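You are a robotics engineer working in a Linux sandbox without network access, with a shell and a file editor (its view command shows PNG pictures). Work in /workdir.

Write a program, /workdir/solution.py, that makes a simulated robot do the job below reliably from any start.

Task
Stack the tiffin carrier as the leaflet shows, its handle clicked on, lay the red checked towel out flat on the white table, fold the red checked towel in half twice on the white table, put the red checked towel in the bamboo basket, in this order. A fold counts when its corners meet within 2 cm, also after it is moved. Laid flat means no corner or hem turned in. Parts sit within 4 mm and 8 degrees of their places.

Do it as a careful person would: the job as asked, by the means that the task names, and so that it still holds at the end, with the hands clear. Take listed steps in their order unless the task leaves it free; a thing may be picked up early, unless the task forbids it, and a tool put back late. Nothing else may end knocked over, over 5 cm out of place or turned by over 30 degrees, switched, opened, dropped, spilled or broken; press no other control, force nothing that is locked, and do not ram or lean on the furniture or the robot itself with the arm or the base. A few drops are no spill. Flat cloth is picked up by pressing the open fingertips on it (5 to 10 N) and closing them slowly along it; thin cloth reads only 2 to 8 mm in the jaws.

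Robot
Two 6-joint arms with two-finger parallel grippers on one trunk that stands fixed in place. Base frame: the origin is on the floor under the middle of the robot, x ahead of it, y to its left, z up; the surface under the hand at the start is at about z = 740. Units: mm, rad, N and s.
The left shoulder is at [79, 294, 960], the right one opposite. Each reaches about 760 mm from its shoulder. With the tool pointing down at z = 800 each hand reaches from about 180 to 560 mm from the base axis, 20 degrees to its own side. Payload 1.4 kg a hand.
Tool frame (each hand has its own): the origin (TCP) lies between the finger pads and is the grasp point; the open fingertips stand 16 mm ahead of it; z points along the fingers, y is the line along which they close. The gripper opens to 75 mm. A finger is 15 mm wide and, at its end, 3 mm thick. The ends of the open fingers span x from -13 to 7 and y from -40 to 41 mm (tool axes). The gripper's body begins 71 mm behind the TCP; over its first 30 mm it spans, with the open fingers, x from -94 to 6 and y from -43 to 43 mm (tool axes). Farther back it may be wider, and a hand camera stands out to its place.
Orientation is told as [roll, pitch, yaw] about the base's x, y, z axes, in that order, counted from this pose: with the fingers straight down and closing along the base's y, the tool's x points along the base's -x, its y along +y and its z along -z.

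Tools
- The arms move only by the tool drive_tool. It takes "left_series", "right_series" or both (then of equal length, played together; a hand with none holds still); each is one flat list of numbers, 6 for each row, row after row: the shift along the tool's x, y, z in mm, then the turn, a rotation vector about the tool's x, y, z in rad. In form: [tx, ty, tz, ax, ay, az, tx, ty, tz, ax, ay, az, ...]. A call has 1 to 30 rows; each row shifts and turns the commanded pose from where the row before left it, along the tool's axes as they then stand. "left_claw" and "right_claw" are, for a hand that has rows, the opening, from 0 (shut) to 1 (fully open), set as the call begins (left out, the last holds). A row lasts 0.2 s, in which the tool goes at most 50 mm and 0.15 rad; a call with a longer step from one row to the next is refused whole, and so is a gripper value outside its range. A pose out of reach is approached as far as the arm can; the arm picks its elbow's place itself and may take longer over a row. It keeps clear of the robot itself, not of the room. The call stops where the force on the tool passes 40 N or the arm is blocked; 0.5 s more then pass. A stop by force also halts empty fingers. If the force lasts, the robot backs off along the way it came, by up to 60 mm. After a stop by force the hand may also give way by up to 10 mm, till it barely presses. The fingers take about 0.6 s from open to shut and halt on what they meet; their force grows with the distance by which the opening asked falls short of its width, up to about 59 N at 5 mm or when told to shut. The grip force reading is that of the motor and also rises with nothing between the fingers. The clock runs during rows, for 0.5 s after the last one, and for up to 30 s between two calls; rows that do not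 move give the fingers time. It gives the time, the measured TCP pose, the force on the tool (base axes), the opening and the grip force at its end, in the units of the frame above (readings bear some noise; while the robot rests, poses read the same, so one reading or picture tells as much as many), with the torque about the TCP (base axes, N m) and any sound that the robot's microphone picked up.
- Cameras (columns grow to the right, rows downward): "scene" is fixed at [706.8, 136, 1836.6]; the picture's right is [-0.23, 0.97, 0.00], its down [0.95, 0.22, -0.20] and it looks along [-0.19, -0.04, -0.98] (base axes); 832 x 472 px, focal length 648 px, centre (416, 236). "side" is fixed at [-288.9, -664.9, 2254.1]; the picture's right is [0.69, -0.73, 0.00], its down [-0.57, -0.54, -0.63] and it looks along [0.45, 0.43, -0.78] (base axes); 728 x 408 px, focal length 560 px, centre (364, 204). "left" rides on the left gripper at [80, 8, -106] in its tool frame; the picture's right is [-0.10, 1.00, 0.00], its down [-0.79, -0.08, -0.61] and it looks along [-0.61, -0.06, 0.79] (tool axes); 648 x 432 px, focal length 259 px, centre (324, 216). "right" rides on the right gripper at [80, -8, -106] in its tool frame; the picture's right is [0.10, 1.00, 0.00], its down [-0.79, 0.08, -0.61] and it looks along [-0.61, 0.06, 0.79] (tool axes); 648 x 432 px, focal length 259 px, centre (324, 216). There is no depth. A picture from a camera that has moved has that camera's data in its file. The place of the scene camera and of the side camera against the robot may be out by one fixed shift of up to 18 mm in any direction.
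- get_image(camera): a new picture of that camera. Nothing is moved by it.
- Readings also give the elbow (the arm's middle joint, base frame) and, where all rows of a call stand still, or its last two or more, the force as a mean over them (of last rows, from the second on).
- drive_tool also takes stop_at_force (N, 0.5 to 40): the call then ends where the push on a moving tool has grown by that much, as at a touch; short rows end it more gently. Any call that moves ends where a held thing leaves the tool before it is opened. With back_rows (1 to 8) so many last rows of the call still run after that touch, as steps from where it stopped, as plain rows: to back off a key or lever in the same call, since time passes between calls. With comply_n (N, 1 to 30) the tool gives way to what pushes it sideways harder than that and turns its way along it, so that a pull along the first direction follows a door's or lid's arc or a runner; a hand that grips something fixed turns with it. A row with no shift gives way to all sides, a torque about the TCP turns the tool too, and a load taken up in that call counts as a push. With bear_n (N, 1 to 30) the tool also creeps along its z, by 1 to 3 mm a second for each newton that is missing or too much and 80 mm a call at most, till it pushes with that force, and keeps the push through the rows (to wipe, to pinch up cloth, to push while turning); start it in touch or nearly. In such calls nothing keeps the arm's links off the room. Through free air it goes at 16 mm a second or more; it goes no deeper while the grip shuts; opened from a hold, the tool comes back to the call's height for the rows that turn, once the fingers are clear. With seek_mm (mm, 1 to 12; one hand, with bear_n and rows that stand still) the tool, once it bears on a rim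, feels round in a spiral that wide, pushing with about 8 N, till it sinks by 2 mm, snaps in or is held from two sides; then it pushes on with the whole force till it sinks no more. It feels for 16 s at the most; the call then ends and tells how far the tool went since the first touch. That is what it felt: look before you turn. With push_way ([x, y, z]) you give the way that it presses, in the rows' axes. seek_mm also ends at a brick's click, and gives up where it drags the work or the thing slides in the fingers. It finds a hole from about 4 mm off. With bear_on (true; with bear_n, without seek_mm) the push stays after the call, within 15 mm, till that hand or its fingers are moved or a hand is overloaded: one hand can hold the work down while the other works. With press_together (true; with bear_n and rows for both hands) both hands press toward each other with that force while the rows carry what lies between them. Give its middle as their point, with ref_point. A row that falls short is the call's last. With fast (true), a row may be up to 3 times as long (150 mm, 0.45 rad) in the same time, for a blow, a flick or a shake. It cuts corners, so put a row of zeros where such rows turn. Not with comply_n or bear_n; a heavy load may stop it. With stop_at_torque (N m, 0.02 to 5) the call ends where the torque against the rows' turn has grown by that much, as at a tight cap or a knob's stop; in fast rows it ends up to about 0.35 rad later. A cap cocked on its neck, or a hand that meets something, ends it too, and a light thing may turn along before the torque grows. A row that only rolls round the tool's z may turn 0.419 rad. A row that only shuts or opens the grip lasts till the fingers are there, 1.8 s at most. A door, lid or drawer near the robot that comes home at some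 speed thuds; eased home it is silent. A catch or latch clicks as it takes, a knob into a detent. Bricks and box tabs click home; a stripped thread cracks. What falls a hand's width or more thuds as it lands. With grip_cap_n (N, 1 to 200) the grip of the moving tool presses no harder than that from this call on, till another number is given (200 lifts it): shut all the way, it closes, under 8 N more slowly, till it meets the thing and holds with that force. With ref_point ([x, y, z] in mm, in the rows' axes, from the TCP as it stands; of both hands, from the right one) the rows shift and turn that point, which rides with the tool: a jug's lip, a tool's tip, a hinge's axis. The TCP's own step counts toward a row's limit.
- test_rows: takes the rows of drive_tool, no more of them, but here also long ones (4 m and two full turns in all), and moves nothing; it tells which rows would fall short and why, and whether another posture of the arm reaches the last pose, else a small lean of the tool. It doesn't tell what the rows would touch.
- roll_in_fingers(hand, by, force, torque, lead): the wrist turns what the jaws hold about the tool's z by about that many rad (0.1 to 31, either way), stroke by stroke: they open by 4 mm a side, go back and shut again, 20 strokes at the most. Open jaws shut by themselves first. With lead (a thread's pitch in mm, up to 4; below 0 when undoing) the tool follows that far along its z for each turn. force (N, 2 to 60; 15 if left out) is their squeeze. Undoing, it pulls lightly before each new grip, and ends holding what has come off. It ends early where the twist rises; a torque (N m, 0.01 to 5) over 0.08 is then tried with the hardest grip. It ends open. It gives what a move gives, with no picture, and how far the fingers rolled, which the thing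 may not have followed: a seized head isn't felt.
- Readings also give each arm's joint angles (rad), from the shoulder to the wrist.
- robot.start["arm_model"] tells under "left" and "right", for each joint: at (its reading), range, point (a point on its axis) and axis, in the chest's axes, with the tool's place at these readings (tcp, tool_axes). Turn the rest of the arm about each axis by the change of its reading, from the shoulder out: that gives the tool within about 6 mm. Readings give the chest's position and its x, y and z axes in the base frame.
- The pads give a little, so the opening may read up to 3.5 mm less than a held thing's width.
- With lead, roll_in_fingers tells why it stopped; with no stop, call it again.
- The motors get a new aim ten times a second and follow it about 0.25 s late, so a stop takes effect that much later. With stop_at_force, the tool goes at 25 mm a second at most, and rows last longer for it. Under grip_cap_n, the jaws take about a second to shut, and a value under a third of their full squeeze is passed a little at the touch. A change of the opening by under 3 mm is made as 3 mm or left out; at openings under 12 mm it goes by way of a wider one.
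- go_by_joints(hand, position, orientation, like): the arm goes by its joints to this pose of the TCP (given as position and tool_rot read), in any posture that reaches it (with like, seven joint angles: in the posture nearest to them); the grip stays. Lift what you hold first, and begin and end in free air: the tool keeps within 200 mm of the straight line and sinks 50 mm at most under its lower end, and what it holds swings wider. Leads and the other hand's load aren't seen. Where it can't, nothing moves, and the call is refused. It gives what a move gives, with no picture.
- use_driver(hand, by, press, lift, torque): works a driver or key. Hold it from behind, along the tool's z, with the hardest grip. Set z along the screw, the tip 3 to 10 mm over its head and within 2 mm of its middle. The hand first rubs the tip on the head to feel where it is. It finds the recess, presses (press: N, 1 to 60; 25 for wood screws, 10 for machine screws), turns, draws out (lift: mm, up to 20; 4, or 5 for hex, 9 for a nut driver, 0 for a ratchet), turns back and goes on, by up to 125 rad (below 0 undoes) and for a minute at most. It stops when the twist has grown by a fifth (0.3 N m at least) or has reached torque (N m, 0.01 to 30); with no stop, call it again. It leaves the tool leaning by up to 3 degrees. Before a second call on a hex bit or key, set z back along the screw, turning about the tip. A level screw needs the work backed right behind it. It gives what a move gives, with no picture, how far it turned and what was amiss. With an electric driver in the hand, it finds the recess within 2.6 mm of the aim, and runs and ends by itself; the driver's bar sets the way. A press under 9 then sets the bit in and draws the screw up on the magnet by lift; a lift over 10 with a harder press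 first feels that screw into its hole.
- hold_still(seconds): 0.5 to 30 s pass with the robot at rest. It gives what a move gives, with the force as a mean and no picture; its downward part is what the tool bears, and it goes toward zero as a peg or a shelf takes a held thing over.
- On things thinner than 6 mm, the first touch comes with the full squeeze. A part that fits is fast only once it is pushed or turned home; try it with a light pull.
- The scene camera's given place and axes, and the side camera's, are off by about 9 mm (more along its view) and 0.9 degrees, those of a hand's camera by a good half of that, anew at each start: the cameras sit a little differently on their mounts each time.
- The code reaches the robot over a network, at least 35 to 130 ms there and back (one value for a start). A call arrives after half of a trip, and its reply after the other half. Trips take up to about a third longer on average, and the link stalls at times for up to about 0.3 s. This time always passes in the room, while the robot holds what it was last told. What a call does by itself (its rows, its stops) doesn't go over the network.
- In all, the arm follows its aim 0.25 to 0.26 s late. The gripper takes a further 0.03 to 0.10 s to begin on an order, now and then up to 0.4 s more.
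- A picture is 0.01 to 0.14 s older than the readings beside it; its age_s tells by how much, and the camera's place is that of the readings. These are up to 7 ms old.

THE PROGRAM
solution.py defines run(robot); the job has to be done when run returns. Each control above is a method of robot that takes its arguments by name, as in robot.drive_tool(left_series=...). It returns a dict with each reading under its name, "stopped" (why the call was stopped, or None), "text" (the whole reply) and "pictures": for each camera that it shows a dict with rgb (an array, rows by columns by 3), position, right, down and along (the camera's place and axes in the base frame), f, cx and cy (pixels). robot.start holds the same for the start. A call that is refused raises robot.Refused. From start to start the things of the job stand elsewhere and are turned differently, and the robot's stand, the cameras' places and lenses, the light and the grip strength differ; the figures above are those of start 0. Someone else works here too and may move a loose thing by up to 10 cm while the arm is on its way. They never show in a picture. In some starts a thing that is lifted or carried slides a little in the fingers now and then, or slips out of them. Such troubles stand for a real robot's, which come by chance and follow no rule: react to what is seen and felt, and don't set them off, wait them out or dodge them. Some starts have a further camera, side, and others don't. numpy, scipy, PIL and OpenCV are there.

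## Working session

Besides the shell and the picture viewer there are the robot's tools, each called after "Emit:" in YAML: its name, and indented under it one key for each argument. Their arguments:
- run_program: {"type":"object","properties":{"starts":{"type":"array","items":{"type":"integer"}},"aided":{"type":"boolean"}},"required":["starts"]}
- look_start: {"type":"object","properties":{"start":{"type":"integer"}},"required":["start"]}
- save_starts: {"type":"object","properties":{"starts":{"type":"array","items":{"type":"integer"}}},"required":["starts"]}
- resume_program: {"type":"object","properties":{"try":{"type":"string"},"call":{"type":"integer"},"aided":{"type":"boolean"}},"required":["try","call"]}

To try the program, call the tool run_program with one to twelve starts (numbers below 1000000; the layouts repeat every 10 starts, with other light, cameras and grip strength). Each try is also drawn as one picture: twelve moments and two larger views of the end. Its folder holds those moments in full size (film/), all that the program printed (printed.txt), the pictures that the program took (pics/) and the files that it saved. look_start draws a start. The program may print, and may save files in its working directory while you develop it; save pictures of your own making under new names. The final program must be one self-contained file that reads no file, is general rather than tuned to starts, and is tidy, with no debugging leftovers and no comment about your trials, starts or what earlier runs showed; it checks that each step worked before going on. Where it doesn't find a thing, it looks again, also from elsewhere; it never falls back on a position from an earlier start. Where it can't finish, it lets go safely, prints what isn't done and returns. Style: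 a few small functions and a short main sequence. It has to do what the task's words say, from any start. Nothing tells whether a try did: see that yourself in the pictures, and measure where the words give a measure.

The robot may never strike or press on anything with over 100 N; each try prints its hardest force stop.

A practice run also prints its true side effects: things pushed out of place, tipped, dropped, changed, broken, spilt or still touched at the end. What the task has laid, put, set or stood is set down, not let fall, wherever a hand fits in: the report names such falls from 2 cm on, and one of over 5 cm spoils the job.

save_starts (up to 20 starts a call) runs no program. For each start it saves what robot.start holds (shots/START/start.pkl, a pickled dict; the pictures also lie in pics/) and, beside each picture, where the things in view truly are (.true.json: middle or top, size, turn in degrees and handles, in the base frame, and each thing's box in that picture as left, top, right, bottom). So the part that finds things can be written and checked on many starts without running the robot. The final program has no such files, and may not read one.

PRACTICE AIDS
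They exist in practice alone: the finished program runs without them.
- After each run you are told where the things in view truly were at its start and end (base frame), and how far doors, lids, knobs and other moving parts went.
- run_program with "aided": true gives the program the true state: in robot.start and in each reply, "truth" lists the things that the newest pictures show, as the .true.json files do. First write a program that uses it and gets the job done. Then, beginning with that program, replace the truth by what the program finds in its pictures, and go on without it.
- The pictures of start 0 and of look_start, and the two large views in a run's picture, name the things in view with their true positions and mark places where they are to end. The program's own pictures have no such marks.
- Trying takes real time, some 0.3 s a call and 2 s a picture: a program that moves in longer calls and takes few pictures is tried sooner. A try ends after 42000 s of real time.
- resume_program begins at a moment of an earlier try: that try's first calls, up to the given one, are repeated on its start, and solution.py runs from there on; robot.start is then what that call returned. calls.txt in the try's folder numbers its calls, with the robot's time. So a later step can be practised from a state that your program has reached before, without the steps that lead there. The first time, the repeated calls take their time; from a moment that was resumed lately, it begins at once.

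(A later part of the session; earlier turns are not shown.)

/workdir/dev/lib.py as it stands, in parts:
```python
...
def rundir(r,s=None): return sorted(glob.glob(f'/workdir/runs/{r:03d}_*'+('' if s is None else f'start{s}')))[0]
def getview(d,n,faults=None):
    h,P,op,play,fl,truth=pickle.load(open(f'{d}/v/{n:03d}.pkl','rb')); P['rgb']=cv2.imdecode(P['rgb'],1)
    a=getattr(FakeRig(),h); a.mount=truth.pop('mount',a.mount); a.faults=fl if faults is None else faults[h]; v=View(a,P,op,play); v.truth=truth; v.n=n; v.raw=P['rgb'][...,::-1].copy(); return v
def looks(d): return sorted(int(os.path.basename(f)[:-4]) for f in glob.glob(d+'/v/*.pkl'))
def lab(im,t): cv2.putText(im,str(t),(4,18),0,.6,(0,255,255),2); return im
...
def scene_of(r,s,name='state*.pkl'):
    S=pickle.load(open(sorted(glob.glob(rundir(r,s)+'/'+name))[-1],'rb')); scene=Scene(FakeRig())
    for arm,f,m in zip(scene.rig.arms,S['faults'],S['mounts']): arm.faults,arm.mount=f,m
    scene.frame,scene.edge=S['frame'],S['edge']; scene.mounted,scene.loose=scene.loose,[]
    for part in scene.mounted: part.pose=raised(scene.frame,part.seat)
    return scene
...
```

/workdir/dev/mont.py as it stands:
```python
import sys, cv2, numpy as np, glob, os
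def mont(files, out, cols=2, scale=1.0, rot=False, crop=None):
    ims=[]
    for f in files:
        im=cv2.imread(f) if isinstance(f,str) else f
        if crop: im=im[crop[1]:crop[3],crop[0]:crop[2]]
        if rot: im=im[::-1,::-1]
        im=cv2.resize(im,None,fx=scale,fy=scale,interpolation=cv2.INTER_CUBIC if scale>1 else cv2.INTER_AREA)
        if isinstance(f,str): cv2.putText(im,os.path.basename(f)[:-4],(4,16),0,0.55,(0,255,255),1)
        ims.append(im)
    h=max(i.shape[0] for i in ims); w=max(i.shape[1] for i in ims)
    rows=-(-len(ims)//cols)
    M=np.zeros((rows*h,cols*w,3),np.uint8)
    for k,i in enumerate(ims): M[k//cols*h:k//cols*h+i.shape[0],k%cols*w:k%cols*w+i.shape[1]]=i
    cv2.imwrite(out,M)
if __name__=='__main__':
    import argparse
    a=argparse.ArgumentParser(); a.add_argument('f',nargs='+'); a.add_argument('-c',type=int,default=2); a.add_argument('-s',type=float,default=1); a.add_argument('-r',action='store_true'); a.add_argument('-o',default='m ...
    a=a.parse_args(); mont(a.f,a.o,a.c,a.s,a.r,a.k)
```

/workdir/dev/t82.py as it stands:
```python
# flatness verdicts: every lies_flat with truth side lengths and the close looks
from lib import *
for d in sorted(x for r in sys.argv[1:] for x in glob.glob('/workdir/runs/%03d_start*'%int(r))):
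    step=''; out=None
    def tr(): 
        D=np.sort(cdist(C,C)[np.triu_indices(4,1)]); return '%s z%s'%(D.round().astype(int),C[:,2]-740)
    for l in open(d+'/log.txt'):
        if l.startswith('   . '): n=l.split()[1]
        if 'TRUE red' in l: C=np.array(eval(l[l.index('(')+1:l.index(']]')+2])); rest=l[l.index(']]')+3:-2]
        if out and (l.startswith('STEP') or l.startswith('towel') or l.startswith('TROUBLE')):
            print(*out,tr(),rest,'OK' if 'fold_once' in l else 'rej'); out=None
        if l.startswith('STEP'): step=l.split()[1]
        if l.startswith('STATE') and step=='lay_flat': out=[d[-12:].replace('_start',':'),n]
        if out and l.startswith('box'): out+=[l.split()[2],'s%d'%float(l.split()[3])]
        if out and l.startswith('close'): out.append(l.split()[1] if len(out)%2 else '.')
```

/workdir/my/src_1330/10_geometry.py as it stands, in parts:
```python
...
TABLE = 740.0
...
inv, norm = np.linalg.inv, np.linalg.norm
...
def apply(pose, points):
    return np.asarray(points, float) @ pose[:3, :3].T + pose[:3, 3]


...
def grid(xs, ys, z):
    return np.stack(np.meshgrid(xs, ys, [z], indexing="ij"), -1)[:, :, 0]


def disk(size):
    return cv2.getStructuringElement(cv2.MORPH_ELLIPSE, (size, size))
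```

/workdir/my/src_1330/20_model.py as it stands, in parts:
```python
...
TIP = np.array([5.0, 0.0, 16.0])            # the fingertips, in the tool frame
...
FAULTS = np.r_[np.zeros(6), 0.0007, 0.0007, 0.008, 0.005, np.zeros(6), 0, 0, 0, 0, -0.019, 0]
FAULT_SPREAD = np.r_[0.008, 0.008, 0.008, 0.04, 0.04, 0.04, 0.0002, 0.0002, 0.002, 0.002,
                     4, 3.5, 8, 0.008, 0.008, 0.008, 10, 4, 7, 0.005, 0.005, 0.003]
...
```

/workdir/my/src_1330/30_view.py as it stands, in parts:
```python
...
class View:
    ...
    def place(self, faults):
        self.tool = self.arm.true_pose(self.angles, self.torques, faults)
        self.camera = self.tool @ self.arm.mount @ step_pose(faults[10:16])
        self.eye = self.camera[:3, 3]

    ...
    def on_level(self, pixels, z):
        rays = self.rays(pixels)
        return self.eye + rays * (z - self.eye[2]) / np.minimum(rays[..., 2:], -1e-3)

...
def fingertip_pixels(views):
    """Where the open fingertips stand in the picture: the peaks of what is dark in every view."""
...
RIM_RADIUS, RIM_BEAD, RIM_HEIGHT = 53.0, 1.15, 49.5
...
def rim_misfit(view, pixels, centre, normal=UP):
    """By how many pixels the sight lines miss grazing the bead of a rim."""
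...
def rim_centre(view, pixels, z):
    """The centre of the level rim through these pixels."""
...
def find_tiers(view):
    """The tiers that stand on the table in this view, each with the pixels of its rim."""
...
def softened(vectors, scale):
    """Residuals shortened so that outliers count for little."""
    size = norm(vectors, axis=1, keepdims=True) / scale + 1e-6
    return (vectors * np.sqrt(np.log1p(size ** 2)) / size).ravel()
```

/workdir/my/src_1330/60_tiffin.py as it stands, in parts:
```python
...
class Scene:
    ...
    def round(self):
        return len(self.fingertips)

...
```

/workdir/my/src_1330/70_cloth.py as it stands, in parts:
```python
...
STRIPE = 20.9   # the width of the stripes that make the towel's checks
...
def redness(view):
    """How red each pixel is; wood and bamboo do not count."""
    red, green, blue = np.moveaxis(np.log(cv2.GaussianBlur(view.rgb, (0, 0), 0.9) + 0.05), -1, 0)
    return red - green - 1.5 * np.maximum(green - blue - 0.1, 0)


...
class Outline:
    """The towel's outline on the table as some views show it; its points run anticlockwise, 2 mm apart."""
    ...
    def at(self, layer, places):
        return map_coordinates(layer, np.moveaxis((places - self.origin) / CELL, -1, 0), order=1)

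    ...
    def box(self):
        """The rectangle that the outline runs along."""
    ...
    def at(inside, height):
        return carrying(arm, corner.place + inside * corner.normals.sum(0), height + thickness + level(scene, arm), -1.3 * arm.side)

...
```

View /workdir/my/a.png

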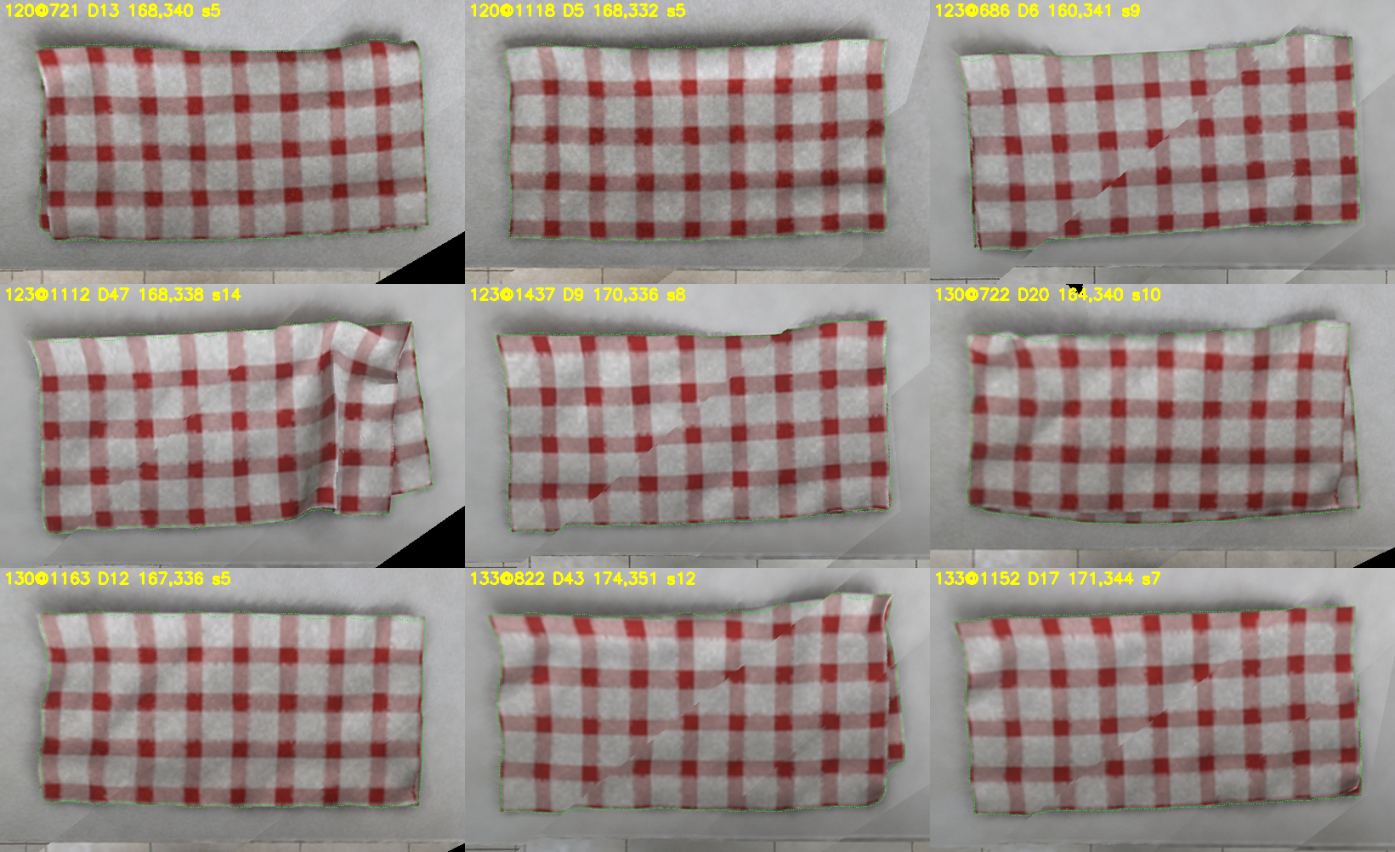

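```bash
cd /workdir/dev; for s in 120 121 123 125 130 133 135 144 146 154 156; do echo -n "$s "; grep "cal right" ../runs/082_start$s/log.txt | tail -1; done; cat ../src/30_view.py
```

```text
120    cal right [0.3,0.0,0.2,0.3,-2.2,-0.2] [-1.8,1.8,16.7] [3.7,2.6,-4.3] 12.5s 21222
121    cal right [-0.5,0.1,0.1,1.3,2.0,-2.4] [-0.2,0.8,2.8] [5.7,-4.0,-7.0] 7.9s 31212
123    cal right [0.2,0.1,-0.1,-6.6,-3.5,-0.9] [-6.4,1.7,13.6] [-10.8,4.2,-0.7] 1.4s 2222300000
125    cal right [0.2,0.8,-0.1,4.2,-0.3,2.9] [0.3,-2.4,0.4] [-0.2,-3.0,-3.7] 13.6s 20201
130    cal right [0.6,0.1,0.1,0.2,-2.0,-0.4] [-0.6,-2.6,-4.9] [3.3,1.3,-3.4] 1.7s 2132200000
133    cal right [0.3,-0.0,-0.1,-6.9,-3.3,-0.8] [1.1,5.1,4.8] [-11.8,2.6,-1.0] 12.2s 22222
135    cal right [-0.1,0.6,0.1,4.3,-1.0,2.9] [0.5,-1.4,4.4] [2.1,-0.4,-3.4] 5.3s 20102
144    cal right [-0.4,0.1,0.2,2.7,1.6,2.8] [1.0,3.2,6.1] [6.6,-0.8,-5.7] 1.3s 3122200000
146    cal right [0.4,0.2,-0.0,0.9,2.1,4.0] [0.1,-0.9,5.0] [0.7,-0.4,-2.6] 10.0s 20122
154    cal right [-0.3,0.3,0.1,3.0,1.7,2.4] [-1.2,-2.9,-8.1] [6.7,-1.4,-6.0] 11.3s 21222
156    cal right [0.4,0.2,0.1,0.9,1.8,4.2] [1.7,1.4,-1.5] [0.2,1.1,-1.2] 5.5s 31112
# ---------------------------------------------------------------- pictures

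class View:
    """A picture from a hand's camera, placed by the arm's present calibration."""

    def __init__(self, arm, picture, opening, play):
        self.arm, self.opening, self.tiers = arm, opening, {}
        self.focal, self.middle = picture["f"], np.array([picture["cx"], picture["cy"]]) - 0.5
        read = shift(picture["position"])
        read[:3, :3] = np.c_[picture["right"], picture["down"], picture["along"]]
        self.angles = arm.joints(read @ inv(arm.mount)) + play
        self.torques = arm.weight_torques(self.angles + arm.faults[:6])
        self.place(arm.faults)
        self.rgb = np.asarray(picture["rgb"], np.float32)
        self.clear = self.beside_gripper()
        self.rgb = self.rgb / self.table_colour()
        self.shade = np.log(self.rgb[..., :2].mean(2) + 0.06)
        soft = cv2.GaussianBlur(self.shade, (0, 0), 0.7)
        self.slope = np.dstack([cv2.Sobel(soft, -1, 1, 0), cv2.Sobel(soft, -1, 0, 1)]) / 8 * self.clear[..., None]

    def place(self, faults):
        self.tool = self.arm.true_pose(self.angles, self.torques, faults)
        self.camera = self.tool @ self.arm.mount @ step_pose(faults[10:16])
        self.eye = self.camera[:3, 3]

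    def bare(self):
        """A light copy, without the picture."""
        view = copy.copy(self)
        view.rgb = view.clear = view.shade = view.slope = None
        return view

    def pixels(self, points):
        local = (points - self.eye) @ self.camera[:3, :3]
        return self.middle + self.focal * local[..., :2] / np.maximum(local[..., 2:], 1.0)

    def rays(self, pixels):
        slopes = (np.asarray(pixels, float) - self.middle) / self.focal
        return slopes @ self.camera[:3, :2].T + self.camera[:3, 2]

    def on_level(self, pixels, z):
        rays = self.rays(pixels)
        return self.eye + rays * (z - self.eye[2]) / np.minimum(rays[..., 2:], -1e-3)

    def sample(self, layer, points):
        """A layer of the picture at points in space; 0 where they are out of view."""
        where = np.clip(self.pixels(points), -9, 9999).astype(np.float32)
        count = where.size // 2
        values = cv2.remap(layer, np.resize(where, (count // 256 + 1, 256, 2)), None, cv2.INTER_LINEAR)
        return values.reshape(-1, *layer.shape[2:])[:count].reshape(where.shape[:-1] + layer.shape[2:])

    def sees(self, points):
        return self.sample(self.clear, points) > 0.99

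    def beside_gripper(self):
        """1 where the gripper does not cover the picture."""
        finger = np.array([[7, 0, 16], [7, 2, 16], [-13, 0, 2], [-13, 3, 2], [8, 16, -38],
                           [10, 0, -62], [10, 23, -62], [-60, 0, -72], [-60, 23, -72]])
        finger = finger + [0, self.opening / 2, 0]
        rack = list(itertools.product((8, -90), (-23, 23), (-59, -150)))
        rail = list(itertools.product((0, -90), (-48, 48), (-66, -150)))
        covered = np.zeros(self.rgb.shape[:2], np.uint8)
        for part in (finger, finger * [1, -1, 1], rack, rail):
            cv2.fillConvexPoly(covered, cv2.convexHull(self.pixels(apply(self.tool, part)).astype(np.int32)), 1)
        return 1 - cv2.dilate(covered, disk(9)).astype(np.float32)

    def blank(self, points):
        """Disregard the part of the picture that a held thing with these outer points covers."""
        cv2.fillConvexPoly(self.clear, cv2.convexHull(self.pixels(points).astype(np.int32)), 0)
        self.slope *= self.clear[..., None]

    def table_colour(self):
        points = grid(np.arange(340, 720, 6), np.arange(-600, 700, 6), TABLE)
        colours = self.sample(self.rgb, points)[self.sees(points)]
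        if len(colours) < 200:
            colours = self.rgb[self.clear > 0][::20]
        colours = colours[colours.sum(1) >= np.percentile(colours.sum(1), 30)] + 1
        tints = np.log(colours[:, [0, 2]] / colours[:, [1]])
        tint = np.median(tints, 0)
        for width in (0.1, 0.05, 0.03):
            weights = np.exp(-((tints - tint) ** 2).sum(1) / (2 * width ** 2)) + 1e-9
            tint = weights @ tints / weights.sum()
        return (weights @ colours / weights.sum()).astype(np.float32)

    def blobs(self, weights):
        """The outlines, where the gripper does not hide them, of the patches whose weighted colour exceeds 1."""
        mask = (cv2.GaussianBlur(self.rgb @ np.float32(weights), (0, 0), 0.7) > 1) & (self.clear > 0)
        free = cv2.erode(self.clear, disk(5), borderValue=0) > 0
        contours = cv2.findContours(mask.astype(np.uint8), cv2.RETR_EXTERNAL, cv2.CHAIN_APPROX_NONE)[0]
        outlines = [c[:, 0][free[c[:, 0, 1], c[:, 0, 0]]] for c in contours if len(c) > 30]
        return [outline.astype(float) for outline in outlines if len(outline) > 30]

    def edge_strength(self, points, tangents):
        """From 0 to 1, how clearly an edge runs along each tangent."""
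        along = unit(self.pixels(points + tangents) - self.pixels(points))
        slope = self.sample(self.slope, points)
        across = abs(slope[..., 0] * along[..., 1] - slope[..., 1] * along[..., 0])
        excess = np.maximum(across - 1.5 * abs((slope * along).sum(-1)), 0)
        return excess / (excess + 0.04)


def fingertip_pixels(views):
    """Where the open fingertips stand in the picture: the peaks of what is dark in every view."""
    view = views[0]
    shade = np.percentile([v.rgb.mean(2) for v in views], 70, axis=0)
    found = []
    for side in (-1, 1):
        tip = np.array([5.2, side * (view.opening / 2 + 2), 16])
        column, row = view.pixels(apply(view.tool, tip)).astype(int) - 30
        patch = shade[row:row + 90, column:column + 61]
        dark = patch < (np.percentile(patch, 8) + np.median(patch[:30])) / 2
        _, labels, stats, _ = cv2.connectedComponentsWithStats(dark.astype(np.uint8))
        rows, columns = np.nonzero(labels == 1 + stats[1:, cv2.CC_STAT_AREA].argmax())
        if rows.min() > 0:
            found.append((tip, np.array([column + columns[rows < rows.min() + 3].mean(), row + rows.min() - 0.5])))
    return found


# ---------------------------------------------------------------- tier rims, and calibration by them

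RIM_RADIUS, RIM_BEAD, RIM_HEIGHT = 53.0, 1.15, 49.5
TIERS = ("rice tier", "rendang tier", "green bean tier")


def rim_edge(view, rim, radii, count):
    """For each spoke and radius, how much a dark blue bead seems to end there."""
    spokes = circle(count)[:, None]
    inner, outer = (rim[..., None, None, :3, 3] + ((radii + d)[:, None] * spokes) @ rim[..., None, :3, :3].swapaxes(-1, -2)
                    for d in (-2.0, 2.0))
    colour = view.sample(view.rgb, inner)
    blue = (colour[..., 2] - colour[..., :2].max(-1)) / (colour.mean(-1) + 0.1)
    rise = view.sample(view.shade, outer) - view.sample(view.shade, inner)
    return np.clip(rise / 0.5, 0, 1) * np.clip(0.4 + 6 * blue, 0, 1) * view.sees(inner) * view.sees(outer)


def trace_rim(view, rim, slack=6.0):
    """Pixels on the outer edge of a rim that lies near the given pose."""
    radii, spokes = np.arange(40, 70, 0.25), circle(90)
    edge = cv2.GaussianBlur(rim_edge(view, rim, radii, 90).astype(np.float32), (9, 1), 0)
    x, y = spokes[:, :2].T
    waves = np.c_[np.ones(90), x, y, x * x - y * y, 2 * x * y]
    fit = np.full(90, RIM_RADIUS + RIM_BEAD)
    for width in (slack, 3.0, 2.0):
        best = (edge * np.exp(-0.5 * ((radii - fit[:, None]) / width) ** 2)).argmax(1)
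        good = edge[np.arange(90), best] > 0.25
        if good.sum() < 20:
            return np.zeros((0, 2))
        fit = waves @ least_squares(lambda w: np.r_[(waves @ w - radii[best])[good], w[3:] / 2],
                                    [fit.mean(), 0, 0, 0, 0], loss="cauchy").x
    light = np.exp(view.sample(view.shade, apply(rim, spokes[:, None] * radii[:, None])))
    slope = np.maximum(np.gradient(light, axis=1), 0) ** 2 * (abs(radii - fit[:, None]) < 2.5) + 1e-12
    exact = slope @ radii / slope.sum(1)
    good &= abs(radii[best] - fit) < 1.5
    return view.pixels(apply(rim, spokes * exact[:, None]))[good]


def rim_misfit(view, pixels, centre, normal=UP):
    """By how many pixels the sight lines miss grazing the bead of a rim."""
    rays = unit(view.rays(pixels))
    distance = (centre - view.eye) @ normal / (rays @ normal)
    spokes = unit(view.eye + distance[:, None] * rays - centre)
    outward = unit(np.cross(rays, np.cross(normal, spokes)))
    return (((view.eye - centre - RIM_RADIUS * spokes) * outward).sum(1) - RIM_BEAD) * view.focal / distance


def rim_centre(view, pixels, z):
    """The centre of the level rim through these pixels."""
    points = view.on_level(pixels, z)
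    centre = np.r_[np.linalg.lstsq(np.c_[2 * points[:, :2], np.ones(len(points))], (points[:, :2] ** 2).sum(1), rcond=None)[0][:2], z]
    misfit = rim_misfit(view, pixels, centre)
    change = np.array([rim_misfit(view, pixels, centre + d) - misfit for d in np.eye(3)[:2]]).T
    return centre - np.r_[np.linalg.lstsq(change, misfit, rcond=None)[0], 0]


def filling(view, centre):
    """Which tier has its rim here, by the colour of the food; None if it is no tier."""
    points = centre + (circle(24)[:, None] * np.arange(6, 34, 3)[:, None]).reshape(-1, 3) - 10 * UP
    colours = view.sample(view.rgb, points)[view.sees(points)]
    if len(colours) < 60:
        return None
    red, green, blue = np.median(colours, 0)
    if red > 1.25 * green and red < 0.85:
        return "rendang tier"
    if green > 1.6 * blue and green > 1.05 * red:
        return "green bean tier"
    if green > 0.55 and max(red, green, blue) < 1.12 * min(red, green, blue):
        return "rice tier"
    return None


def find_tiers(view):
    """The tiers that stand on the table in this view, each with the pixels of its rim."""
    points = grid(np.arange(200, 760, 2.0), np.arange(-320, 560, 2.0), TABLE + RIM_HEIGHT)
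    colour, shade = view.sample(view.rgb, points), view.sample(view.shade, points)
    seen = cv2.erode(view.sees(points).astype(np.uint8), disk(5))
    blue = (colour[..., 2] - colour[..., :2].max(-1)) / (colour.mean(-1) + 0.1)
    bead = np.clip((cv2.dilate(shade, disk(5)) - shade) / 0.5, 0, 1) * np.clip(8 * blue, 0, 1) * seen
    bead = cv2.dilate(bead.astype(np.float32), disk(3))
    reach = 2 * np.hypot(*np.mgrid[-30:31, -30:31])
    rings = [(abs(reach - radius) < 1).astype(np.float32) for radius in range(47, 58, 2)]
    votes = np.max([cv2.filter2D(bead, -1, ring / ring.sum()) for ring in rings], 0)
    found = {}
    for _ in range(5):
        _, best, _, (column, row) = cv2.minMaxLoc(votes)
        cv2.circle(votes, (column, row), 35, 0, -1)
        name = filling(view, points[row, column])
        if best > 0.25 and name and name not in found:
            pixels = trace_rim(view, shift(points[row, column]))
            if len(pixels) >= 40:
                found[name] = pixels
    return found


def calibrate(arms, sightings, fingertips):
    """Fit the arms' faults so that each rim has its true size and one place in all pictures.

    A sighting is a view with, for each rim in it, a name, its height and its pixels.
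    """
    def misfits(values):
        faults = dict(zip(arms, FAULTS + FAULT_SPREAD * values.reshape(len(arms), -1)))
        result, centres = [values], {}
        for view, rims in sightings:
            view.place(faults.get(view.arm, view.arm.faults))
            for name, height, pixels in rims:
                centre = rim_centre(view, pixels, height)
                result.append(softened(rim_misfit(view, pixels, centre)[:, None], 0.6) * 0.7)
                centres.setdefault(name, []).append(centre[:2])
        for places in centres.values():
            gaps = np.array([a - b for a, b in itertools.combinations(places, 2)]).reshape(-1, 2)
            result.append(softened(gaps, tolerance) * 2 / np.sqrt(len(places)))
        for view, tips in fingertips:
            view.place(faults.get(view.arm, view.arm.faults))
            result += [softened(np.array([view.pixels(apply(view.tool, tip)) - pixel]), 3.0) for tip, pixel in tips]
        return np.concatenate(result)

    values = np.concatenate([(arm.faults - FAULTS) / FAULT_SPREAD for arm in arms])
    for tolerance in (2.0,) if values.any() else (20.0, 2.0):
        values = least_squares(misfits, values, ftol=1e-3, max_nfev=12).x
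    for arm, scaled in zip(arms, values.reshape(len(arms), -1)):
        arm.faults = FAULTS + FAULT_SPREAD * scaled
    misfits(values)


def softened(vectors, scale):
    """Residuals shortened so that outliers count for little."""
    size = norm(vectors, axis=1, keepdims=True) / scale + 1e-6
    return (vectors * np.sqrt(np.log1p(size ** 2)) / size).ravel()
```

```bash
cd /workdir/dev; cat ../src/20_model.py
```

```text
# ---------------------------------------------------------------- the arms' build

UPPER_ARM, FOREARM, FOREARM_BEND = 264.0, 252.24, 0.2402
JOINT_LOW = np.array([-2.58, -1.53, 0.40, -1.535, -1.535, -2.059])
JOINT_HIGH = np.array([2.58, 2.059, 3.054, 1.535, 1.535, 2.059])
TIP = np.array([5.0, 0.0, 16.0])            # the fingertips, in the tool frame

# What separates the true pose from the reading: six joint offsets, the sag of joints 2 to 5 (rad per
# N m), and the misplacements of camera and shoulder. Typical values, and how far they may be off.
FAULTS = np.r_[np.zeros(6), 0.0007, 0.0007, 0.008, 0.005, np.zeros(6), 0, 0, 0, 0, -0.019, 0]
FAULT_SPREAD = np.r_[0.008, 0.008, 0.008, 0.04, 0.04, 0.04, 0.0002, 0.0002, 0.002, 0.002,
                     4, 3.5, 8, 0.008, 0.008, 0.008, 10, 4, 7, 0.005, 0.005, 0.003]
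PLAY = np.array([0.0014, 0.0002, 0, 0, 0.0004, 0.0005])
STIFFNESS = np.array([80, 80, 80, 10, 10, 10])      # N m per rad


class Linkage:
    """The kinematics of one arm, with its faults as far as they are known."""

    def __init__(self, name):
        self.name = name
        self.side = 1 if name == "left" else -1
        self.base = np.array([60.0, 300.0 * self.side, 960.0])
        self.mount = shift(79.7, 7.4 * self.side, -106.2) @ turn("z", np.pi / 2 + 0.098 * self.side) @ turn("x", -0.6585)
        self.faults = FAULTS.copy()
        self.held, self.hold = None, np.eye(4)      # the part in the hand, and the tool's pose in its axes

    def links(self, q):
        """The frames after each joint, and last the tool's."""
        first = shift(self.base) @ turn("z", q[0])
        second = first @ shift(20, 0, 0) @ turn("y", q[1])
        third = second @ shift(0, 0, UPPER_ARM) @ turn("y", q[2] - FOREARM_BEND)
        fourth = third @ shift(0, 0, FOREARM) @ turn("y", q[3] + FOREARM_BEND - np.pi)
        fifth = fourth @ shift(0, 0, -74) @ turn("x", q[4])
        sixth = fifth @ turn("z", q[5])
        return np.array([first, second, third, fourth, fifth, sixth, sixth @ DOWN @ shift(44, 0, 166.3)])

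    def joints(self, pose):
        """The joint angles for a tool pose; an elbow angle below its range means out of reach."""
        wrist = apply(pose, [-44, 0, -166.3]) - self.base
        swing = bearing(wrist)
        m = turn("z", -swing) @ pose @ DOWN
        pitch, roll, spin = np.arctan2(m[0, 2], m[2, 2]), -np.arcsin(np.clip(m[1, 2], -1, 1)), np.arctan2(m[1, 0], m[1, 1])
        out, up = norm(wrist[:2]) + 74 * np.sin(pitch) - 20, wrist[2] + 74 * np.cos(pitch)
        bend = np.arccos(np.clip((out ** 2 + up ** 2 - UPPER_ARM ** 2 - FOREARM ** 2) / (2 * UPPER_ARM * FOREARM), -1, 1))
        shoulder = np.arctan2(out, up) - np.arctan2(FOREARM * np.sin(bend), UPPER_ARM + FOREARM * np.cos(bend))
        elbow = bend + FOREARM_BEND
        return np.array([swing, shoulder, elbow, np.pi + pitch - shoulder - elbow, roll, spin])

    def spine(self, pose):
        """Points along the middle of forearm, wrist and gripper."""
        at = self.links(self.joints(pose))[:, :3, 3]
        return np.vstack([np.linspace(at[2], at[3], 6), np.linspace(at[4], apply(pose, [-44, 0, -80]), 3)])

    def weight_torques(self, q):
        frames = self.links(q)
        at = frames[:, :3, 3]
        centres = np.array([*(at[1:4] + at[2:5]) / 2, at[4] - 60 * frames[4, :3, 2], (frames[6] @ inv(self.hold))[:3, 3]])
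        weights = np.outer([12.8, 10.8, 7.8, 7.8, self.held.weight if self.held else 0], -UP)
        axes = [frames[0, :3, 1]] * 3 + [frames[3, :3, 0]]
        return np.array([np.cross(centres[j:] - at[j + 1], weights[j:]).sum(0) @ axes[j] for j in range(4)]) / 1000

    def winding(self, q, force):
        """The step of the command by which the fingertips push straight down with this force, and do not slide."""
        frames = self.links(q)
        levers = np.cross(frames[range(6), :3, [2, 1, 1, 1, 0, 2]], apply(frames[6], TIP) - frames[:6, :3, 3])[:, 2] / 1000
        return step_between(frames[6], self.links(q - force * levers / STIFFNESS)[6])

    @staticmethod
    def joint_errors(torques, faults):
        loaded_play = np.array([0, 0, 0.002, 0.003]) * np.tanh(torques / 0.05)
        return faults[:6] + np.r_[0, faults[6:10] * torques + loaded_play, 0]

    def shoulder_error(self, faults):
        return shift(self.base) @ step_pose(faults[16:]) @ shift(-self.base)

    def true_pose(self, q, torques, faults):
        return self.shoulder_error(faults) @ self.links(q + self.joint_errors(torques, faults))[-1]

    def motor_angles(self, pose):
        """What the motors must read for the tool to be truly at this pose."""
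        q = self.joints(inv(self.shoulder_error(self.faults)) @ pose)
        return q - self.joint_errors(self.weight_torques(q), self.faults)

    def unloaded_angles(self, pose):
        return self.joints(inv(self.shoulder_error(self.faults)) @ pose) - self.faults[:6]

    def leeway(self, pose):
        """How far the joints stay from their ends at this pose; below 0 it is out of reach."""
        q = self.unloaded_angles(pose)
        return min((q - JOINT_LOW).min(), (JOINT_HIGH - q).min())

    def comfortable(self, pose):
        return self.leeway(pose) > 0.1 and self.unloaded_angles(pose)[2] > 0.7

    def leaning(self, point, lean=0.0, spin=0.0, roll=0.0):
        """The tool at a point, its fingers leaning away from the shoulder."""
        away = bearing(np.asarray(point) - self.base)
        return shift(point) @ turn("z", away) @ turn("y", -lean) @ turn("x", roll) @ turn("z", spin) @ DOWN

    def easy(self, point, spin=0.0, roll=0.0, least=0.0):
        """The most upright pose at a point that the arm reaches in comfort."""
        for lean in np.arange(least, 1.5, 0.05):
            pose = self.leaning(point, lean, spin, roll)
            if self.comfortable(pose):
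                return pose
        raise Trouble(f"a place is out of the {self.name} hand's reach")

    def eased(self, pose, elbow=0.0):
        """A pose, tipped away from the shoulder by the little that may be needed to reach it with the elbow bent so far."""
        pivot = shift(pose[:3, 3]) @ turn("z", bearing(pose[:3, 3] - self.base))
        tipped = (pivot @ turn("y", -lean) @ inv(pivot) @ pose for lean in np.arange(0, 0.25, 0.04))
        return next((option for option in tipped if self.leeway(option) > 0.08 and self.unloaded_angles(option)[2] > elbow), pose)
```

```bash
cd /workdir/dev; cat t61.py; python3 t61.py 82 | cut -c1-420; python3 t82.py 82 | cut -c1-150
```

```text
from lib import *
for r in sys.argv[1:]:
  for d in sorted(glob.glob('/workdir/runs/0%s_start*'%r),key=lambda d:d[-1]):
    L=open(d+'/log.txt').read().split('STEP lay_flat',1)[-1].split('STEP fold_once')[0].split('\n'); G={}; out=[]; order=''; size=''
    for l in L:
        if l.startswith('gather'): P=PP(l[l.index('<'):]); G[l.split()[1]]=P; order+=l.split()[1][0]
        if l.startswith('towel'): order+='T'
        if l.startswith('span'):
            kind='H' if re.search('Tr+l+$',order) else 'A' if order[-1]=='l' else 'D'
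            out.append('%s%d>%d'%(kind,norm((G['left']-G['right'])[:2,3]),float(l.split()[1])) if kind=='H' else '%s%d'%(kind,float(l.split()[1])))
        if l.startswith('box'): w=l.split(); out.append('s%d'%float(w[3])); size=w[2]
        if l.startswith('TROUBLE'): out.append('!')
    print(d[-11:].replace('_start',':'),*out,size)
82:130 A317 D250 A313 A350 D290 H280>291 s8 s17 [333.3,333.3]
82:120 A287 D262 H211>267 s77 A375 D264 H278>297 s6 s6 [335.3,333.9]
82:131 ! ! ! ! ! ! ! ! 
82:121 A359 D288 H279>287 s9 s4 [333.5,334.3]
82:123 A388 D268 A409 D272 H273>289 s17 s17 [331.4,339.5]
82:133 A283 D260 ! A410 D265 A356 D284 H280>296 s10 s9 [337.0,335.5]
82:154 A414 D275 A379 D275 A338 D331 H269>290 s10 s4 [337.7,334.9]
82:144 A396 D276 A269 D236 ! A355 D266 H280>297 s8 s15 [333.5,332.5]
82:125 ! A363 D247 H272>298 s16 s9 [345.1,340.7]
82:135 A352 D260 H265>287 s18 s7 [336.9,334.7]
82:156 A335 D245 A381 D220 H211>210 s29 H257>251 s28 ! A305 H275>292 s7 s4 [336.4,334.1]
82:146 A304 D236 H282>298 s6 s3 [334.8,334.2]
python3.13: can't open file '/workdir/dev/t82.py': [Errno 2] No such file or directory
```

```bash
cd /workdir/dev; ls; cat > t86.py <<'E'
from lib import *
ims=[]
for s,n in ((121,682),(121,1205),(146,598),(144,857),(135,658),(154,815)):
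    d=rundir(82,s); sc=scene_of(82,s)
    for l in open(d+'/log.txt'):
        if l.startswith('towel') and l.split()[1].split(',')[-1]==str(n): N=[int(x) for x in l.split()[1].split(',')]
    V=[getview(d,k) for k in N]; o=Outline(V,sc.edge,8); b=o.box()
    cells=grid(np.arange(-125,125,.75),np.arange(-125,125,.75),TABLE+8)+np.r_[b.middle,0]
    red=o.at(o.red,cells[...,:2]); ims.append(lab(cv2.applyColorMap(np.clip(red*900,0,255).astype(np.uint8),cv2.COLORMAP_TURBO)[::-1,::-1].copy(),'%d %s'%(s,N)))
    ims.append(cv2.resize(V[0].raw[:333,150:483],(334,334)))
mont(ims,'/workdir/my/a.png',4,1)
E
python3 t86.py
```

```text
base0.py
base1.py
build.sh
cal1.py
cal2.py
cal3.py
cal4.py
d1.py
debug.py
dry.py
e.py
e1.py
e2.py
e3.py
ed.py
f10.py
f11.py
f12.py
f2.py
f3.py
f4.py
f5.py
f6.py
f7.py
f8.py
f9.py
k1.py
lg.sh
lib.py
lk.sh
mont.py
mv.sh
nl.sh
resume.py
rr.sh
sh2.py
show.py
t1.py
t10.py
t11.py
t12.py
t13.py
t14.py
t15.py
t16.py
t17.py
t18.py
t19.py
t2.py
t20.py
t21.py
t22.py
t23.py
t3.py
t30.py
t31.py
t32.py
t33.py
t34.py
t35.py
t36.py
t37.py
t38.py
t39.py
t4.py
t40.py
t41.py
t42.py
t5.py
t50.py
t51.py
t52.py
t53.py
t54.py
t55.py
t56.py
t57.py
t58.py
t59.py
t6.py
t60.py
t61.py
t62.py
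t63.py
t64.py
t65.py
t66.py
t67.py
t68.py
t69.py
t7.py
t70.py
t71.py
t72.py
t73.py
t74.py
t8.py
t85.py
t9.py
tips.py
tl.sh
top.py
tops.py
tv.py
vw.py
x1.py
x10.py
x11.py
x12.py
x13.py
x14.py
x15.py
x16.py
x17.py
x18.py
x2.py
x20.py
x21.py
x22.py
x23.py
x24.py
x25.py
x26.py
x27.py
x28.py
x3.py
x30.py
x31.py
x32.py
x4.py
x5.py
x6.py
x7.py
x8.py
x9.py
zc.py
zoom.py
zz.py
```

View /workdir/my/a.png

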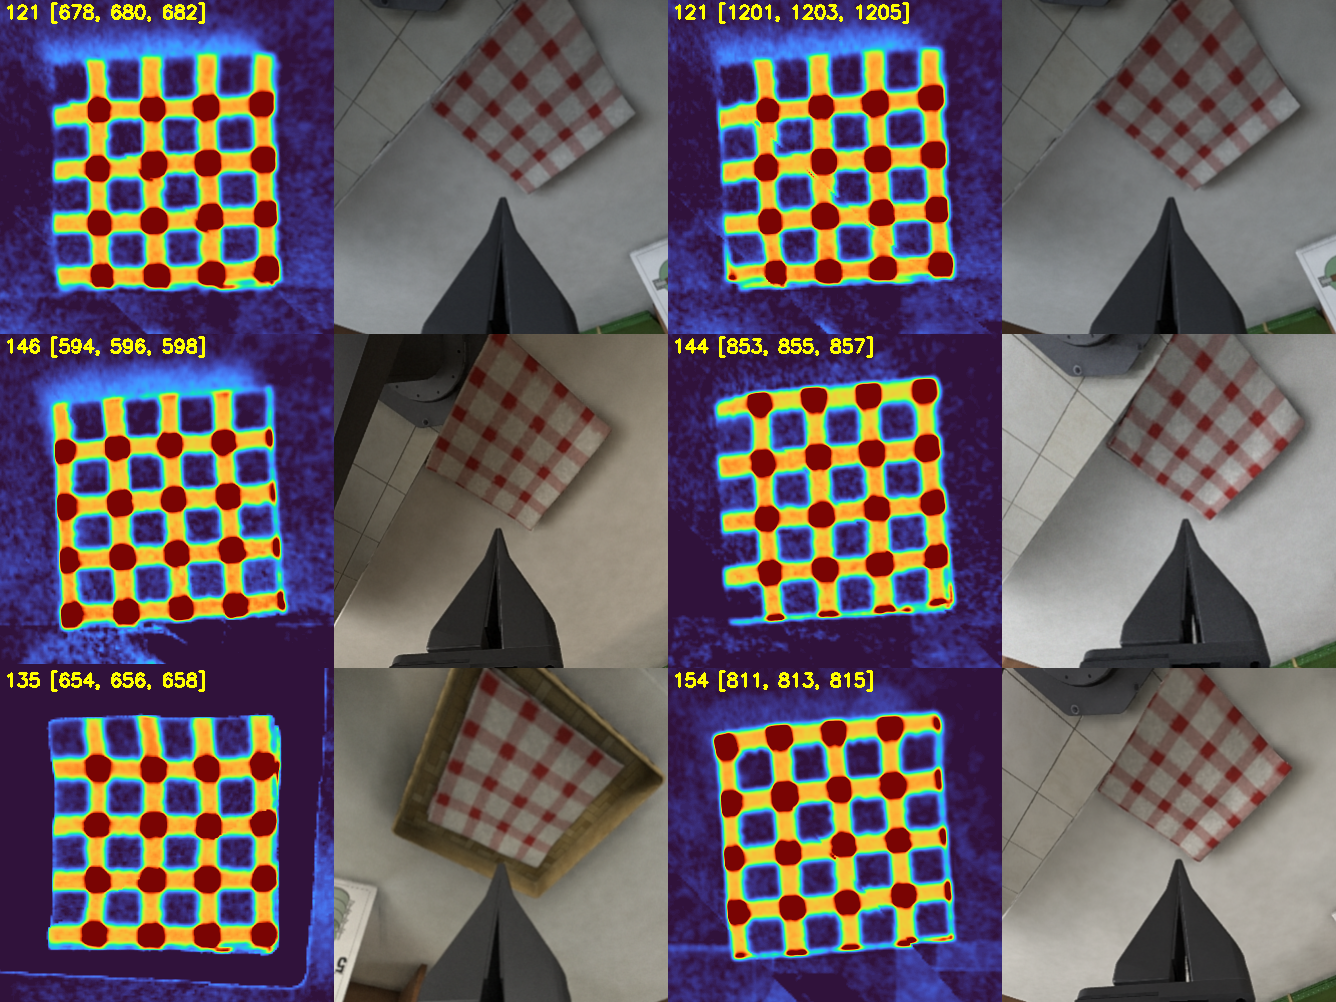

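```bash
cd /workdir/dev; cat > t87.py <<'E'
from lib import *
import lib
def dark_checks(view,h=1.5):
    cs=cv2.findContours((redness(view)>0.42).astype(np.uint8),cv2.RETR_EXTERNAL,cv2.CHAIN_APPROX_NONE)[0]
    free=cv2.erode(view.clear,disk(5),borderValue=0); out=[]
    for c in cs:
        if len(c)<12 or not free[c[:,0,1],c[:,0,0]].all(): continue
        m=cv2.moments(view.on_level(c[:,0],TABLE+h)[:,:2].astype(np.float32))
        if 280<m['m00']<560: out.append([m['m10']/m['m00'],m['m01']/m['m00'],TABLE+h])
    return np.reshape(out,(-1,3))
def seam(V,h):
    P=[dark_checks(v,h) for v in V]; g=[]; pitch=[]
    for a,b in itertools.combinations(P,2):
        if len(a) and len(b): d=cdist(a,b).min(1); g+=list(d[d<18])
    for a in P:
        if len(a)>5: d=cdist(a,a); pitch.append(np.median(d[(d>110)&(d<129.5)&(abs(a[:,None,0]-a[None,:,0])<25)])/3*8)
    return '%.1f/%.1f %s'%(np.median(g) if g else 0,np.percentile(g,90) if g else 0,np.round(pitch).astype(int))
def refit(arms,sight,tips,marks,mode):
    def misfits(values):
        faults=dict(zip(arms,FAULTS+FAULT_SPREAD*values.reshape(2,-1))); result,centres=[values],{}
        for view,rims in sight:
            view.place(faults[view.arm])
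            for name,height,pixels in rims:
                c=rim_centre(view,pixels,height); result.append(softened(rim_misfit(view,pixels,c)[:,None],.6)*.7); centres.setdefault(name,[]).append(c[:2])
        for places in centres.values():
            gaps=np.array([a-b for a,b in itertools.combinations(places,2)]).reshape(-1,2); result.append(softened(gaps,2.)*2/np.sqrt(len(places)))
        for view,tp in tips:
            view.place(faults[view.arm]); result+=[softened(np.array([view.pixels(apply(view.tool,tip))-pixel]),3.) for tip,pixel in tp]
        for view,pts,pix in marks:
            view.place(faults[view.arm]); result.append(softened((view.on_level(pix,TABLE+1.5)[:,:2]-pts),2.)*mode)
        return np.concatenate(result)
    values=least_squares(misfits,np.concatenate([(a.faults-FAULTS)/FAULT_SPREAD for a in arms]),ftol=1e-3,max_nfev=12).x
    return {a.name:FAULTS+FAULT_SPREAD*v for a,v in zip(arms,values.reshape(2,-1))}
for s in sys.argv[2:]:
    r=int(sys.argv[1]); d=rundir(r,s); sc=scene_of(r,s); rig=sc.rig
    L=open(d+'/log.txt').read().split('\n'); i=next(k for k,l in enumerate(L) if l.startswith('STEP fold_once'))
    j=max(k for k in range(i) if L[k].startswith('towel')); far=[int(x) for x in L[j].split()[1].split(',')]; close=[int(l.split()[1]) for l in L[j:i] if l.startswith('close')]
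    def gv(n,F=None):
        v=getview(d,n,F); v.arm=getattr(rig,v.arm.name); return v
    S=[gv(n) for n in looks(d)[:12]]
    F0={a.name:a.faults for a in rig.arms}; tips=[(W[-1],fingertip_pixels(W)) for W in (S[:5],S[5:])]
    for v in S: v.place(v.arm.faults)
    sight=[(v,[(k,TABLE+RIM_HEIGHT,p) for k,p in find_tiers(v).items()]) for v in S]
    V=[gv(n) for n in far+close[::2]]; box=Outline(V[:len(far)],sc.edge).box(); P=[dark_checks(v) for v in V]
    loc=[(p[:,:2]-box.middle)@box.axes.T for p in P]; ph=np.angle(np.exp(1j*np.pi*np.vstack(loc)/STRIPE).sum(0))/np.pi*STRIPE
    marks=[(v,box.middle+(np.round((l-ph)/2/STRIPE)*2*STRIPE+ph)@box.axes,v.pixels(p)) for v,l,p in zip(V,loc,P) if len(p)]
    F1=refit(rig.arms,sight,tips,marks,float(os.environ.get('W',.5)))
    print('==',s,[len(p) for p in P])
    folds=[]; touch=[]; lk=[]
    for l in L:
        if l.startswith('   look'): lk.append(int(l.split()[1]))
        if l.startswith('towel'): N=[int(x) for x in l.split()[1].split(',')]
        if l.startswith('FOLD'): folds.append((int(l.split()[3]),N))
        if l.startswith('gather') and ' 46.00 ' in l: touch.append(lk[-2])
    TV=[gv(n) for n in touch[:24]]
    for F in (F0,F1):
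        for v in V+TV: v.place(F[v.arm.name])
        print(' res',np.array([np.sqrt(np.mean(norm(v.on_level(px,TABLE+1.5)[:,:2]-p,axis=1)**2)) for v,p,px in marks]).round(1),'R',np.degrees(F['right'][:6]).round(1),F['right'][16:19].round())
        z={h:[apply(v.tool,TIP)[2]-TABLE for v in TV if v.arm.name==h] for h in F}
        print('    touch',*['%s %.1f+-%.1f'%(h[0],np.mean(z[h]),np.std(z[h])) for h in F],'|',*['F%d '%h+seam([gv(n,F) for n in N],h) for h,N in folds[:3]])
E
time python3 t87.py 82 123 133 120 125 130 121 146 2>&1 | cut -c1-220
```

```text
== 123 [0, 0, 0, 0, 0, 0, 1, 0, 0]
 res [0.] R [ 0.2  0.1 -0.1 -6.6 -3.5 -0.9] [-11.   4.  -1.]
    touch l -0.0+-0.4 r 1.8+-2.2 | F4 0.0/0.0 [] F4 0.0/0.0 [] F4 0.0/0.0 []
 res [0.2] R [ 0.3  0.2 -0.1 -6.6 -3.4 -0.9] [-12.   5.  -0.]
    touch l -0.3+-0.5 r 1.9+-2.1 | F4 0.0/0.0 [] F4 0.0/0.0 [] F4 0.0/0.0 []
== 133 [0, 0, 0, 0, 0, 0, 0, 0, 0]
 res [] R [ 0.3 -0.  -0.1 -6.9 -3.3 -0.8] [-12.   3.  -1.]
    touch l 0.4+-1.3 r 3.4+-2.2 | F4 0.0/0.0 [] F4 0.0/0.0 []
 res [] R [ 0.3 -0.  -0.1 -6.9 -3.3 -0.8] [-12.   3.  -1.]
    touch l 0.4+-1.3 r 3.4+-2.2 | F4 0.0/0.0 [] F4 0.0/0.0 []
== 120 [0, 0, 0, 0, 0, 0, 0, 0, 0]
 res [] R [ 0.3  0.   0.2  0.3 -2.2 -0.2] [ 4.  3. -4.]
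    touch l 2.1+-0.7 r 0.2+-0.6 | F4 0.0/0.0 [] F8 0.0/0.0 [] F4 0.0/0.0 []
 res [] R [ 0.3  0.   0.2  0.3 -2.2 -0.2] [ 4.  3. -4.]
    touch l 2.1+-0.6 r 0.3+-0.6 | F4 0.0/0.0 [] F8 0.0/0.0 [] F4 0.0/0.0 []
== 125 [0, 0, 0, 0, 0, 0, 1, 0, 1]
 res [7.5 7.5] R [ 0.2  0.8 -0.1  4.2 -0.3  2.9] [-0. -3. -4.]
    touch l -0.9+-0.6 r -3.0+-1.3 | F4 0.0/0.0 [] F8 0.0/0.0 [] F4 0.0/0.0 []
 res [0.1 0. ] R [ 0.2  0.9 -0.1  4.4 -0.2  3. ] [ 2. -3. -3.]
    touch l -0.7+-0.6 r -2.8+-1.3 | F4 0.0/0.0 [] F8 0.0/0.0 [] F4 0.0/0.0 []
== 130 [0, 0, 0, 0, 0, 0, 0]
 res [] R [ 0.6  0.1  0.1  0.2 -2.  -0.4] [ 3.  1. -3.]
    touch l 0.4+-0.6 r 0.6+-0.8 | F4 0.0/0.0 [] F4 0.0/0.0 [] F8 0.0/0.0 []
 res [] R [ 0.6  0.1  0.1  0.2 -2.  -0.4] [ 3.  2. -3.]
    touch l 0.6+-0.6 r 0.6+-0.8 | F4 0.0/0.0 [] F4 0.0/0.0 [] F8 0.0/0.0 []
== 121 [0, 0, 0, 0, 0, 0, 0, 0, 0]
 res [] R [-0.5  0.1  0.1  1.3  2.  -2.4] [ 6. -4. -7.]
    touch l 0.3+-0.2 r -2.4+-0.7 | F4 0.0/0.0 [] F8 0.0/0.0 [] F4 0.0/0.0 []
 res [] R [-0.5  0.1  0.1  1.3  2.  -2.4] [ 6. -4. -7.]
    touch l 0.3+-0.2 r -2.4+-0.7 | F4 0.0/0.0 [] F8 0.0/0.0 [] F4 0.0/0.0 []
== 146 [0, 0, 0, 0, 0, 0, 0, 0, 0]
 res [] R [ 0.4  0.2 -0.   0.9  2.1  4. ] [ 1. -0. -3.]
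    touch l -3.4+-1.0 r -0.4+-0.5 | F4 0.0/0.0 [] F8 0.0/0.0 [] F4 0.0/0.0 []
 res [] R [ 0.4  0.3 -0.   0.8  2.1  4. ] [ 1. -0. -3.]
    touch l -3.4+-1.0 r -0.4+-0.5 | F4 0.0/0.0 [] F8 0.0/0.0 [] F4 0.0/0.0 []
real	0m28.147s
user	0m27.355s
sys	0m0.857s
```

```bash
cd /workdir/dev; python3 - <<'E'
from lib import *
for s,n in ((121,682),(146,598),(144,857),(135,658),(154,815),(123,686),(120,721)):
    v=getview(rundir(82,s),n); r=redness(v)[v.clear>0]; r=r[r>.1]; print(s,np.histogram(r,np.arange(.1,.8,.05))[0])
E
sed -i 's/redness(view)>0.42/redness(view)>0.3/; s/280<m/300<m/; s/<560:/<620:/' t87.py; python3 t87.py 82 123 133 120 125 130 121 146 2>&1 | cut -c1-220
```

```text
121 [6429 5369 3078  586  343  259  208  195  165  140  152  133  119]
146 [3127 2402 3829  661  289  235  178  153  128  103  100   97   92]
144 [5712 6315 1501  405  290  233  182  170  162  122  131  126  103]
135 [9381 6878 2761  532  321  251  208  155  143  138  114  118  102]
154 [4229 4963 2598  441  308  248  176  171  126  115  103   93  106]
123 [5248 5260 1337  609  432  362  310  264  250  255  220  220  219]
120 [5921 5843 3478  646  401  345  283  252  230  195  197  170  178]
== 123 [0, 0, 0, 0, 0, 0, 0, 0, 0]
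 res [] R [ 0.2  0.1 -0.1 -6.6 -3.5 -0.9] [-11.   4.  -1.]
    touch l -0.0+-0.4 r 1.8+-2.2 | F4 0.0/0.0 [] F4 0.0/0.0 [] F4 0.0/0.0 []
 res [] R [ 0.2  0.2 -0.1 -6.6 -3.4 -0.9] [-11.   4.  -0.]
    touch l -0.3+-0.6 r 1.9+-2.1 | F4 0.0/0.0 [] F4 0.0/0.0 [] F4 0.0/0.0 []
== 133 [0, 0, 0, 0, 0, 0, 0, 0, 0]
 res [] R [ 0.3 -0.  -0.1 -6.9 -3.3 -0.8] [-12.   3.  -1.]
    touch l 0.4+-1.3 r 3.4+-2.2 | F4 4.8/7.4 [] F4 4.8/4.8 []
 res [] R [ 0.3 -0.  -0.1 -6.9 -3.3 -0.8] [-12.   3.  -1.]
    touch l 0.4+-1.3 r 3.4+-2.2 | F4 4.8/7.4 [] F4 4.8/4.8 []
== 120 [0, 0, 0, 0, 0, 0, 0, 0, 1]
 res [0.] R [ 0.3  0.   0.2  0.3 -2.2 -0.2] [ 4.  3. -4.]
    touch l 2.1+-0.7 r 0.2+-0.6 | F4 0.0/0.0 [] F8 0.0/0.0 [] F4 0.0/0.0 []
 res [0.] R [ 0.3  0.   0.2  0.3 -2.2 -0.2] [ 4.  3. -4.]
    touch l 2.1+-0.6 r 0.3+-0.6 | F4 0.0/0.0 [] F8 0.0/0.0 [] F4 0.0/0.0 []
== 125 [0, 0, 0, 0, 0, 0, 0, 0, 0]
 res [] R [ 0.2  0.8 -0.1  4.2 -0.3  2.9] [-0. -3. -4.]
    touch l -0.9+-0.6 r -3.0+-1.3 | F4 0.0/0.0 [] F8 0.0/0.0 [] F4 0.0/0.0 []
 res [] R [ 0.2  0.9 -0.1  4.4 -0.2  3. ] [ 1. -3. -3.]
    touch l -0.8+-0.6 r -2.6+-1.4 | F4 0.0/0.0 [] F8 0.0/0.0 [] F4 0.0/0.0 []
== 130 [0, 0, 0, 0, 0, 0, 0]
 res [] R [ 0.6  0.1  0.1  0.2 -2.  -0.4] [ 3.  1. -3.]
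    touch l 0.4+-0.6 r 0.6+-0.8 | F4 1.1/1.1 [] F4 0.0/0.0 [] F8 0.0/0.0 []
 res [] R [ 0.6  0.1  0.1  0.2 -2.  -0.4] [ 3.  2. -3.]
    touch l 0.6+-0.6 r 0.6+-0.8 | F4 1.1/1.1 [] F4 0.0/0.0 [] F8 0.0/0.0 []
== 121 [0, 0, 0, 0, 0, 0, 0, 0, 0]
 res [] R [-0.5  0.1  0.1  1.3  2.  -2.4] [ 6. -4. -7.]
    touch l 0.3+-0.2 r -2.4+-0.7 | F4 0.0/0.0 [] F8 0.0/0.0 [] F4 0.0/0.0 []
 res [] R [-0.5  0.1  0.1  1.3  2.  -2.4] [ 6. -4. -7.]
    touch l 0.3+-0.2 r -2.4+-0.7 | F4 0.0/0.0 [] F8 0.0/0.0 [] F4 0.0/0.0 []
== 146 [0, 0, 0, 0, 0, 0, 0, 0, 1]
 res [0.] R [ 0.4  0.2 -0.   0.9  2.1  4. ] [ 1. -0. -3.]
    touch l -3.4+-1.0 r -0.4+-0.5 | F4 0.0/0.0 [] F8 0.0/0.0 [] F4 0.0/0.0 []
 res [0.] R [ 0.4  0.2 -0.   0.8  2.1  4. ] [ 1. -0. -3.]
    touch l -3.4+-1.0 r -0.4+-0.5 | F4 0.0/0.0 [] F8 0.0/0.0 [] F4 0.0/0.0 []
```

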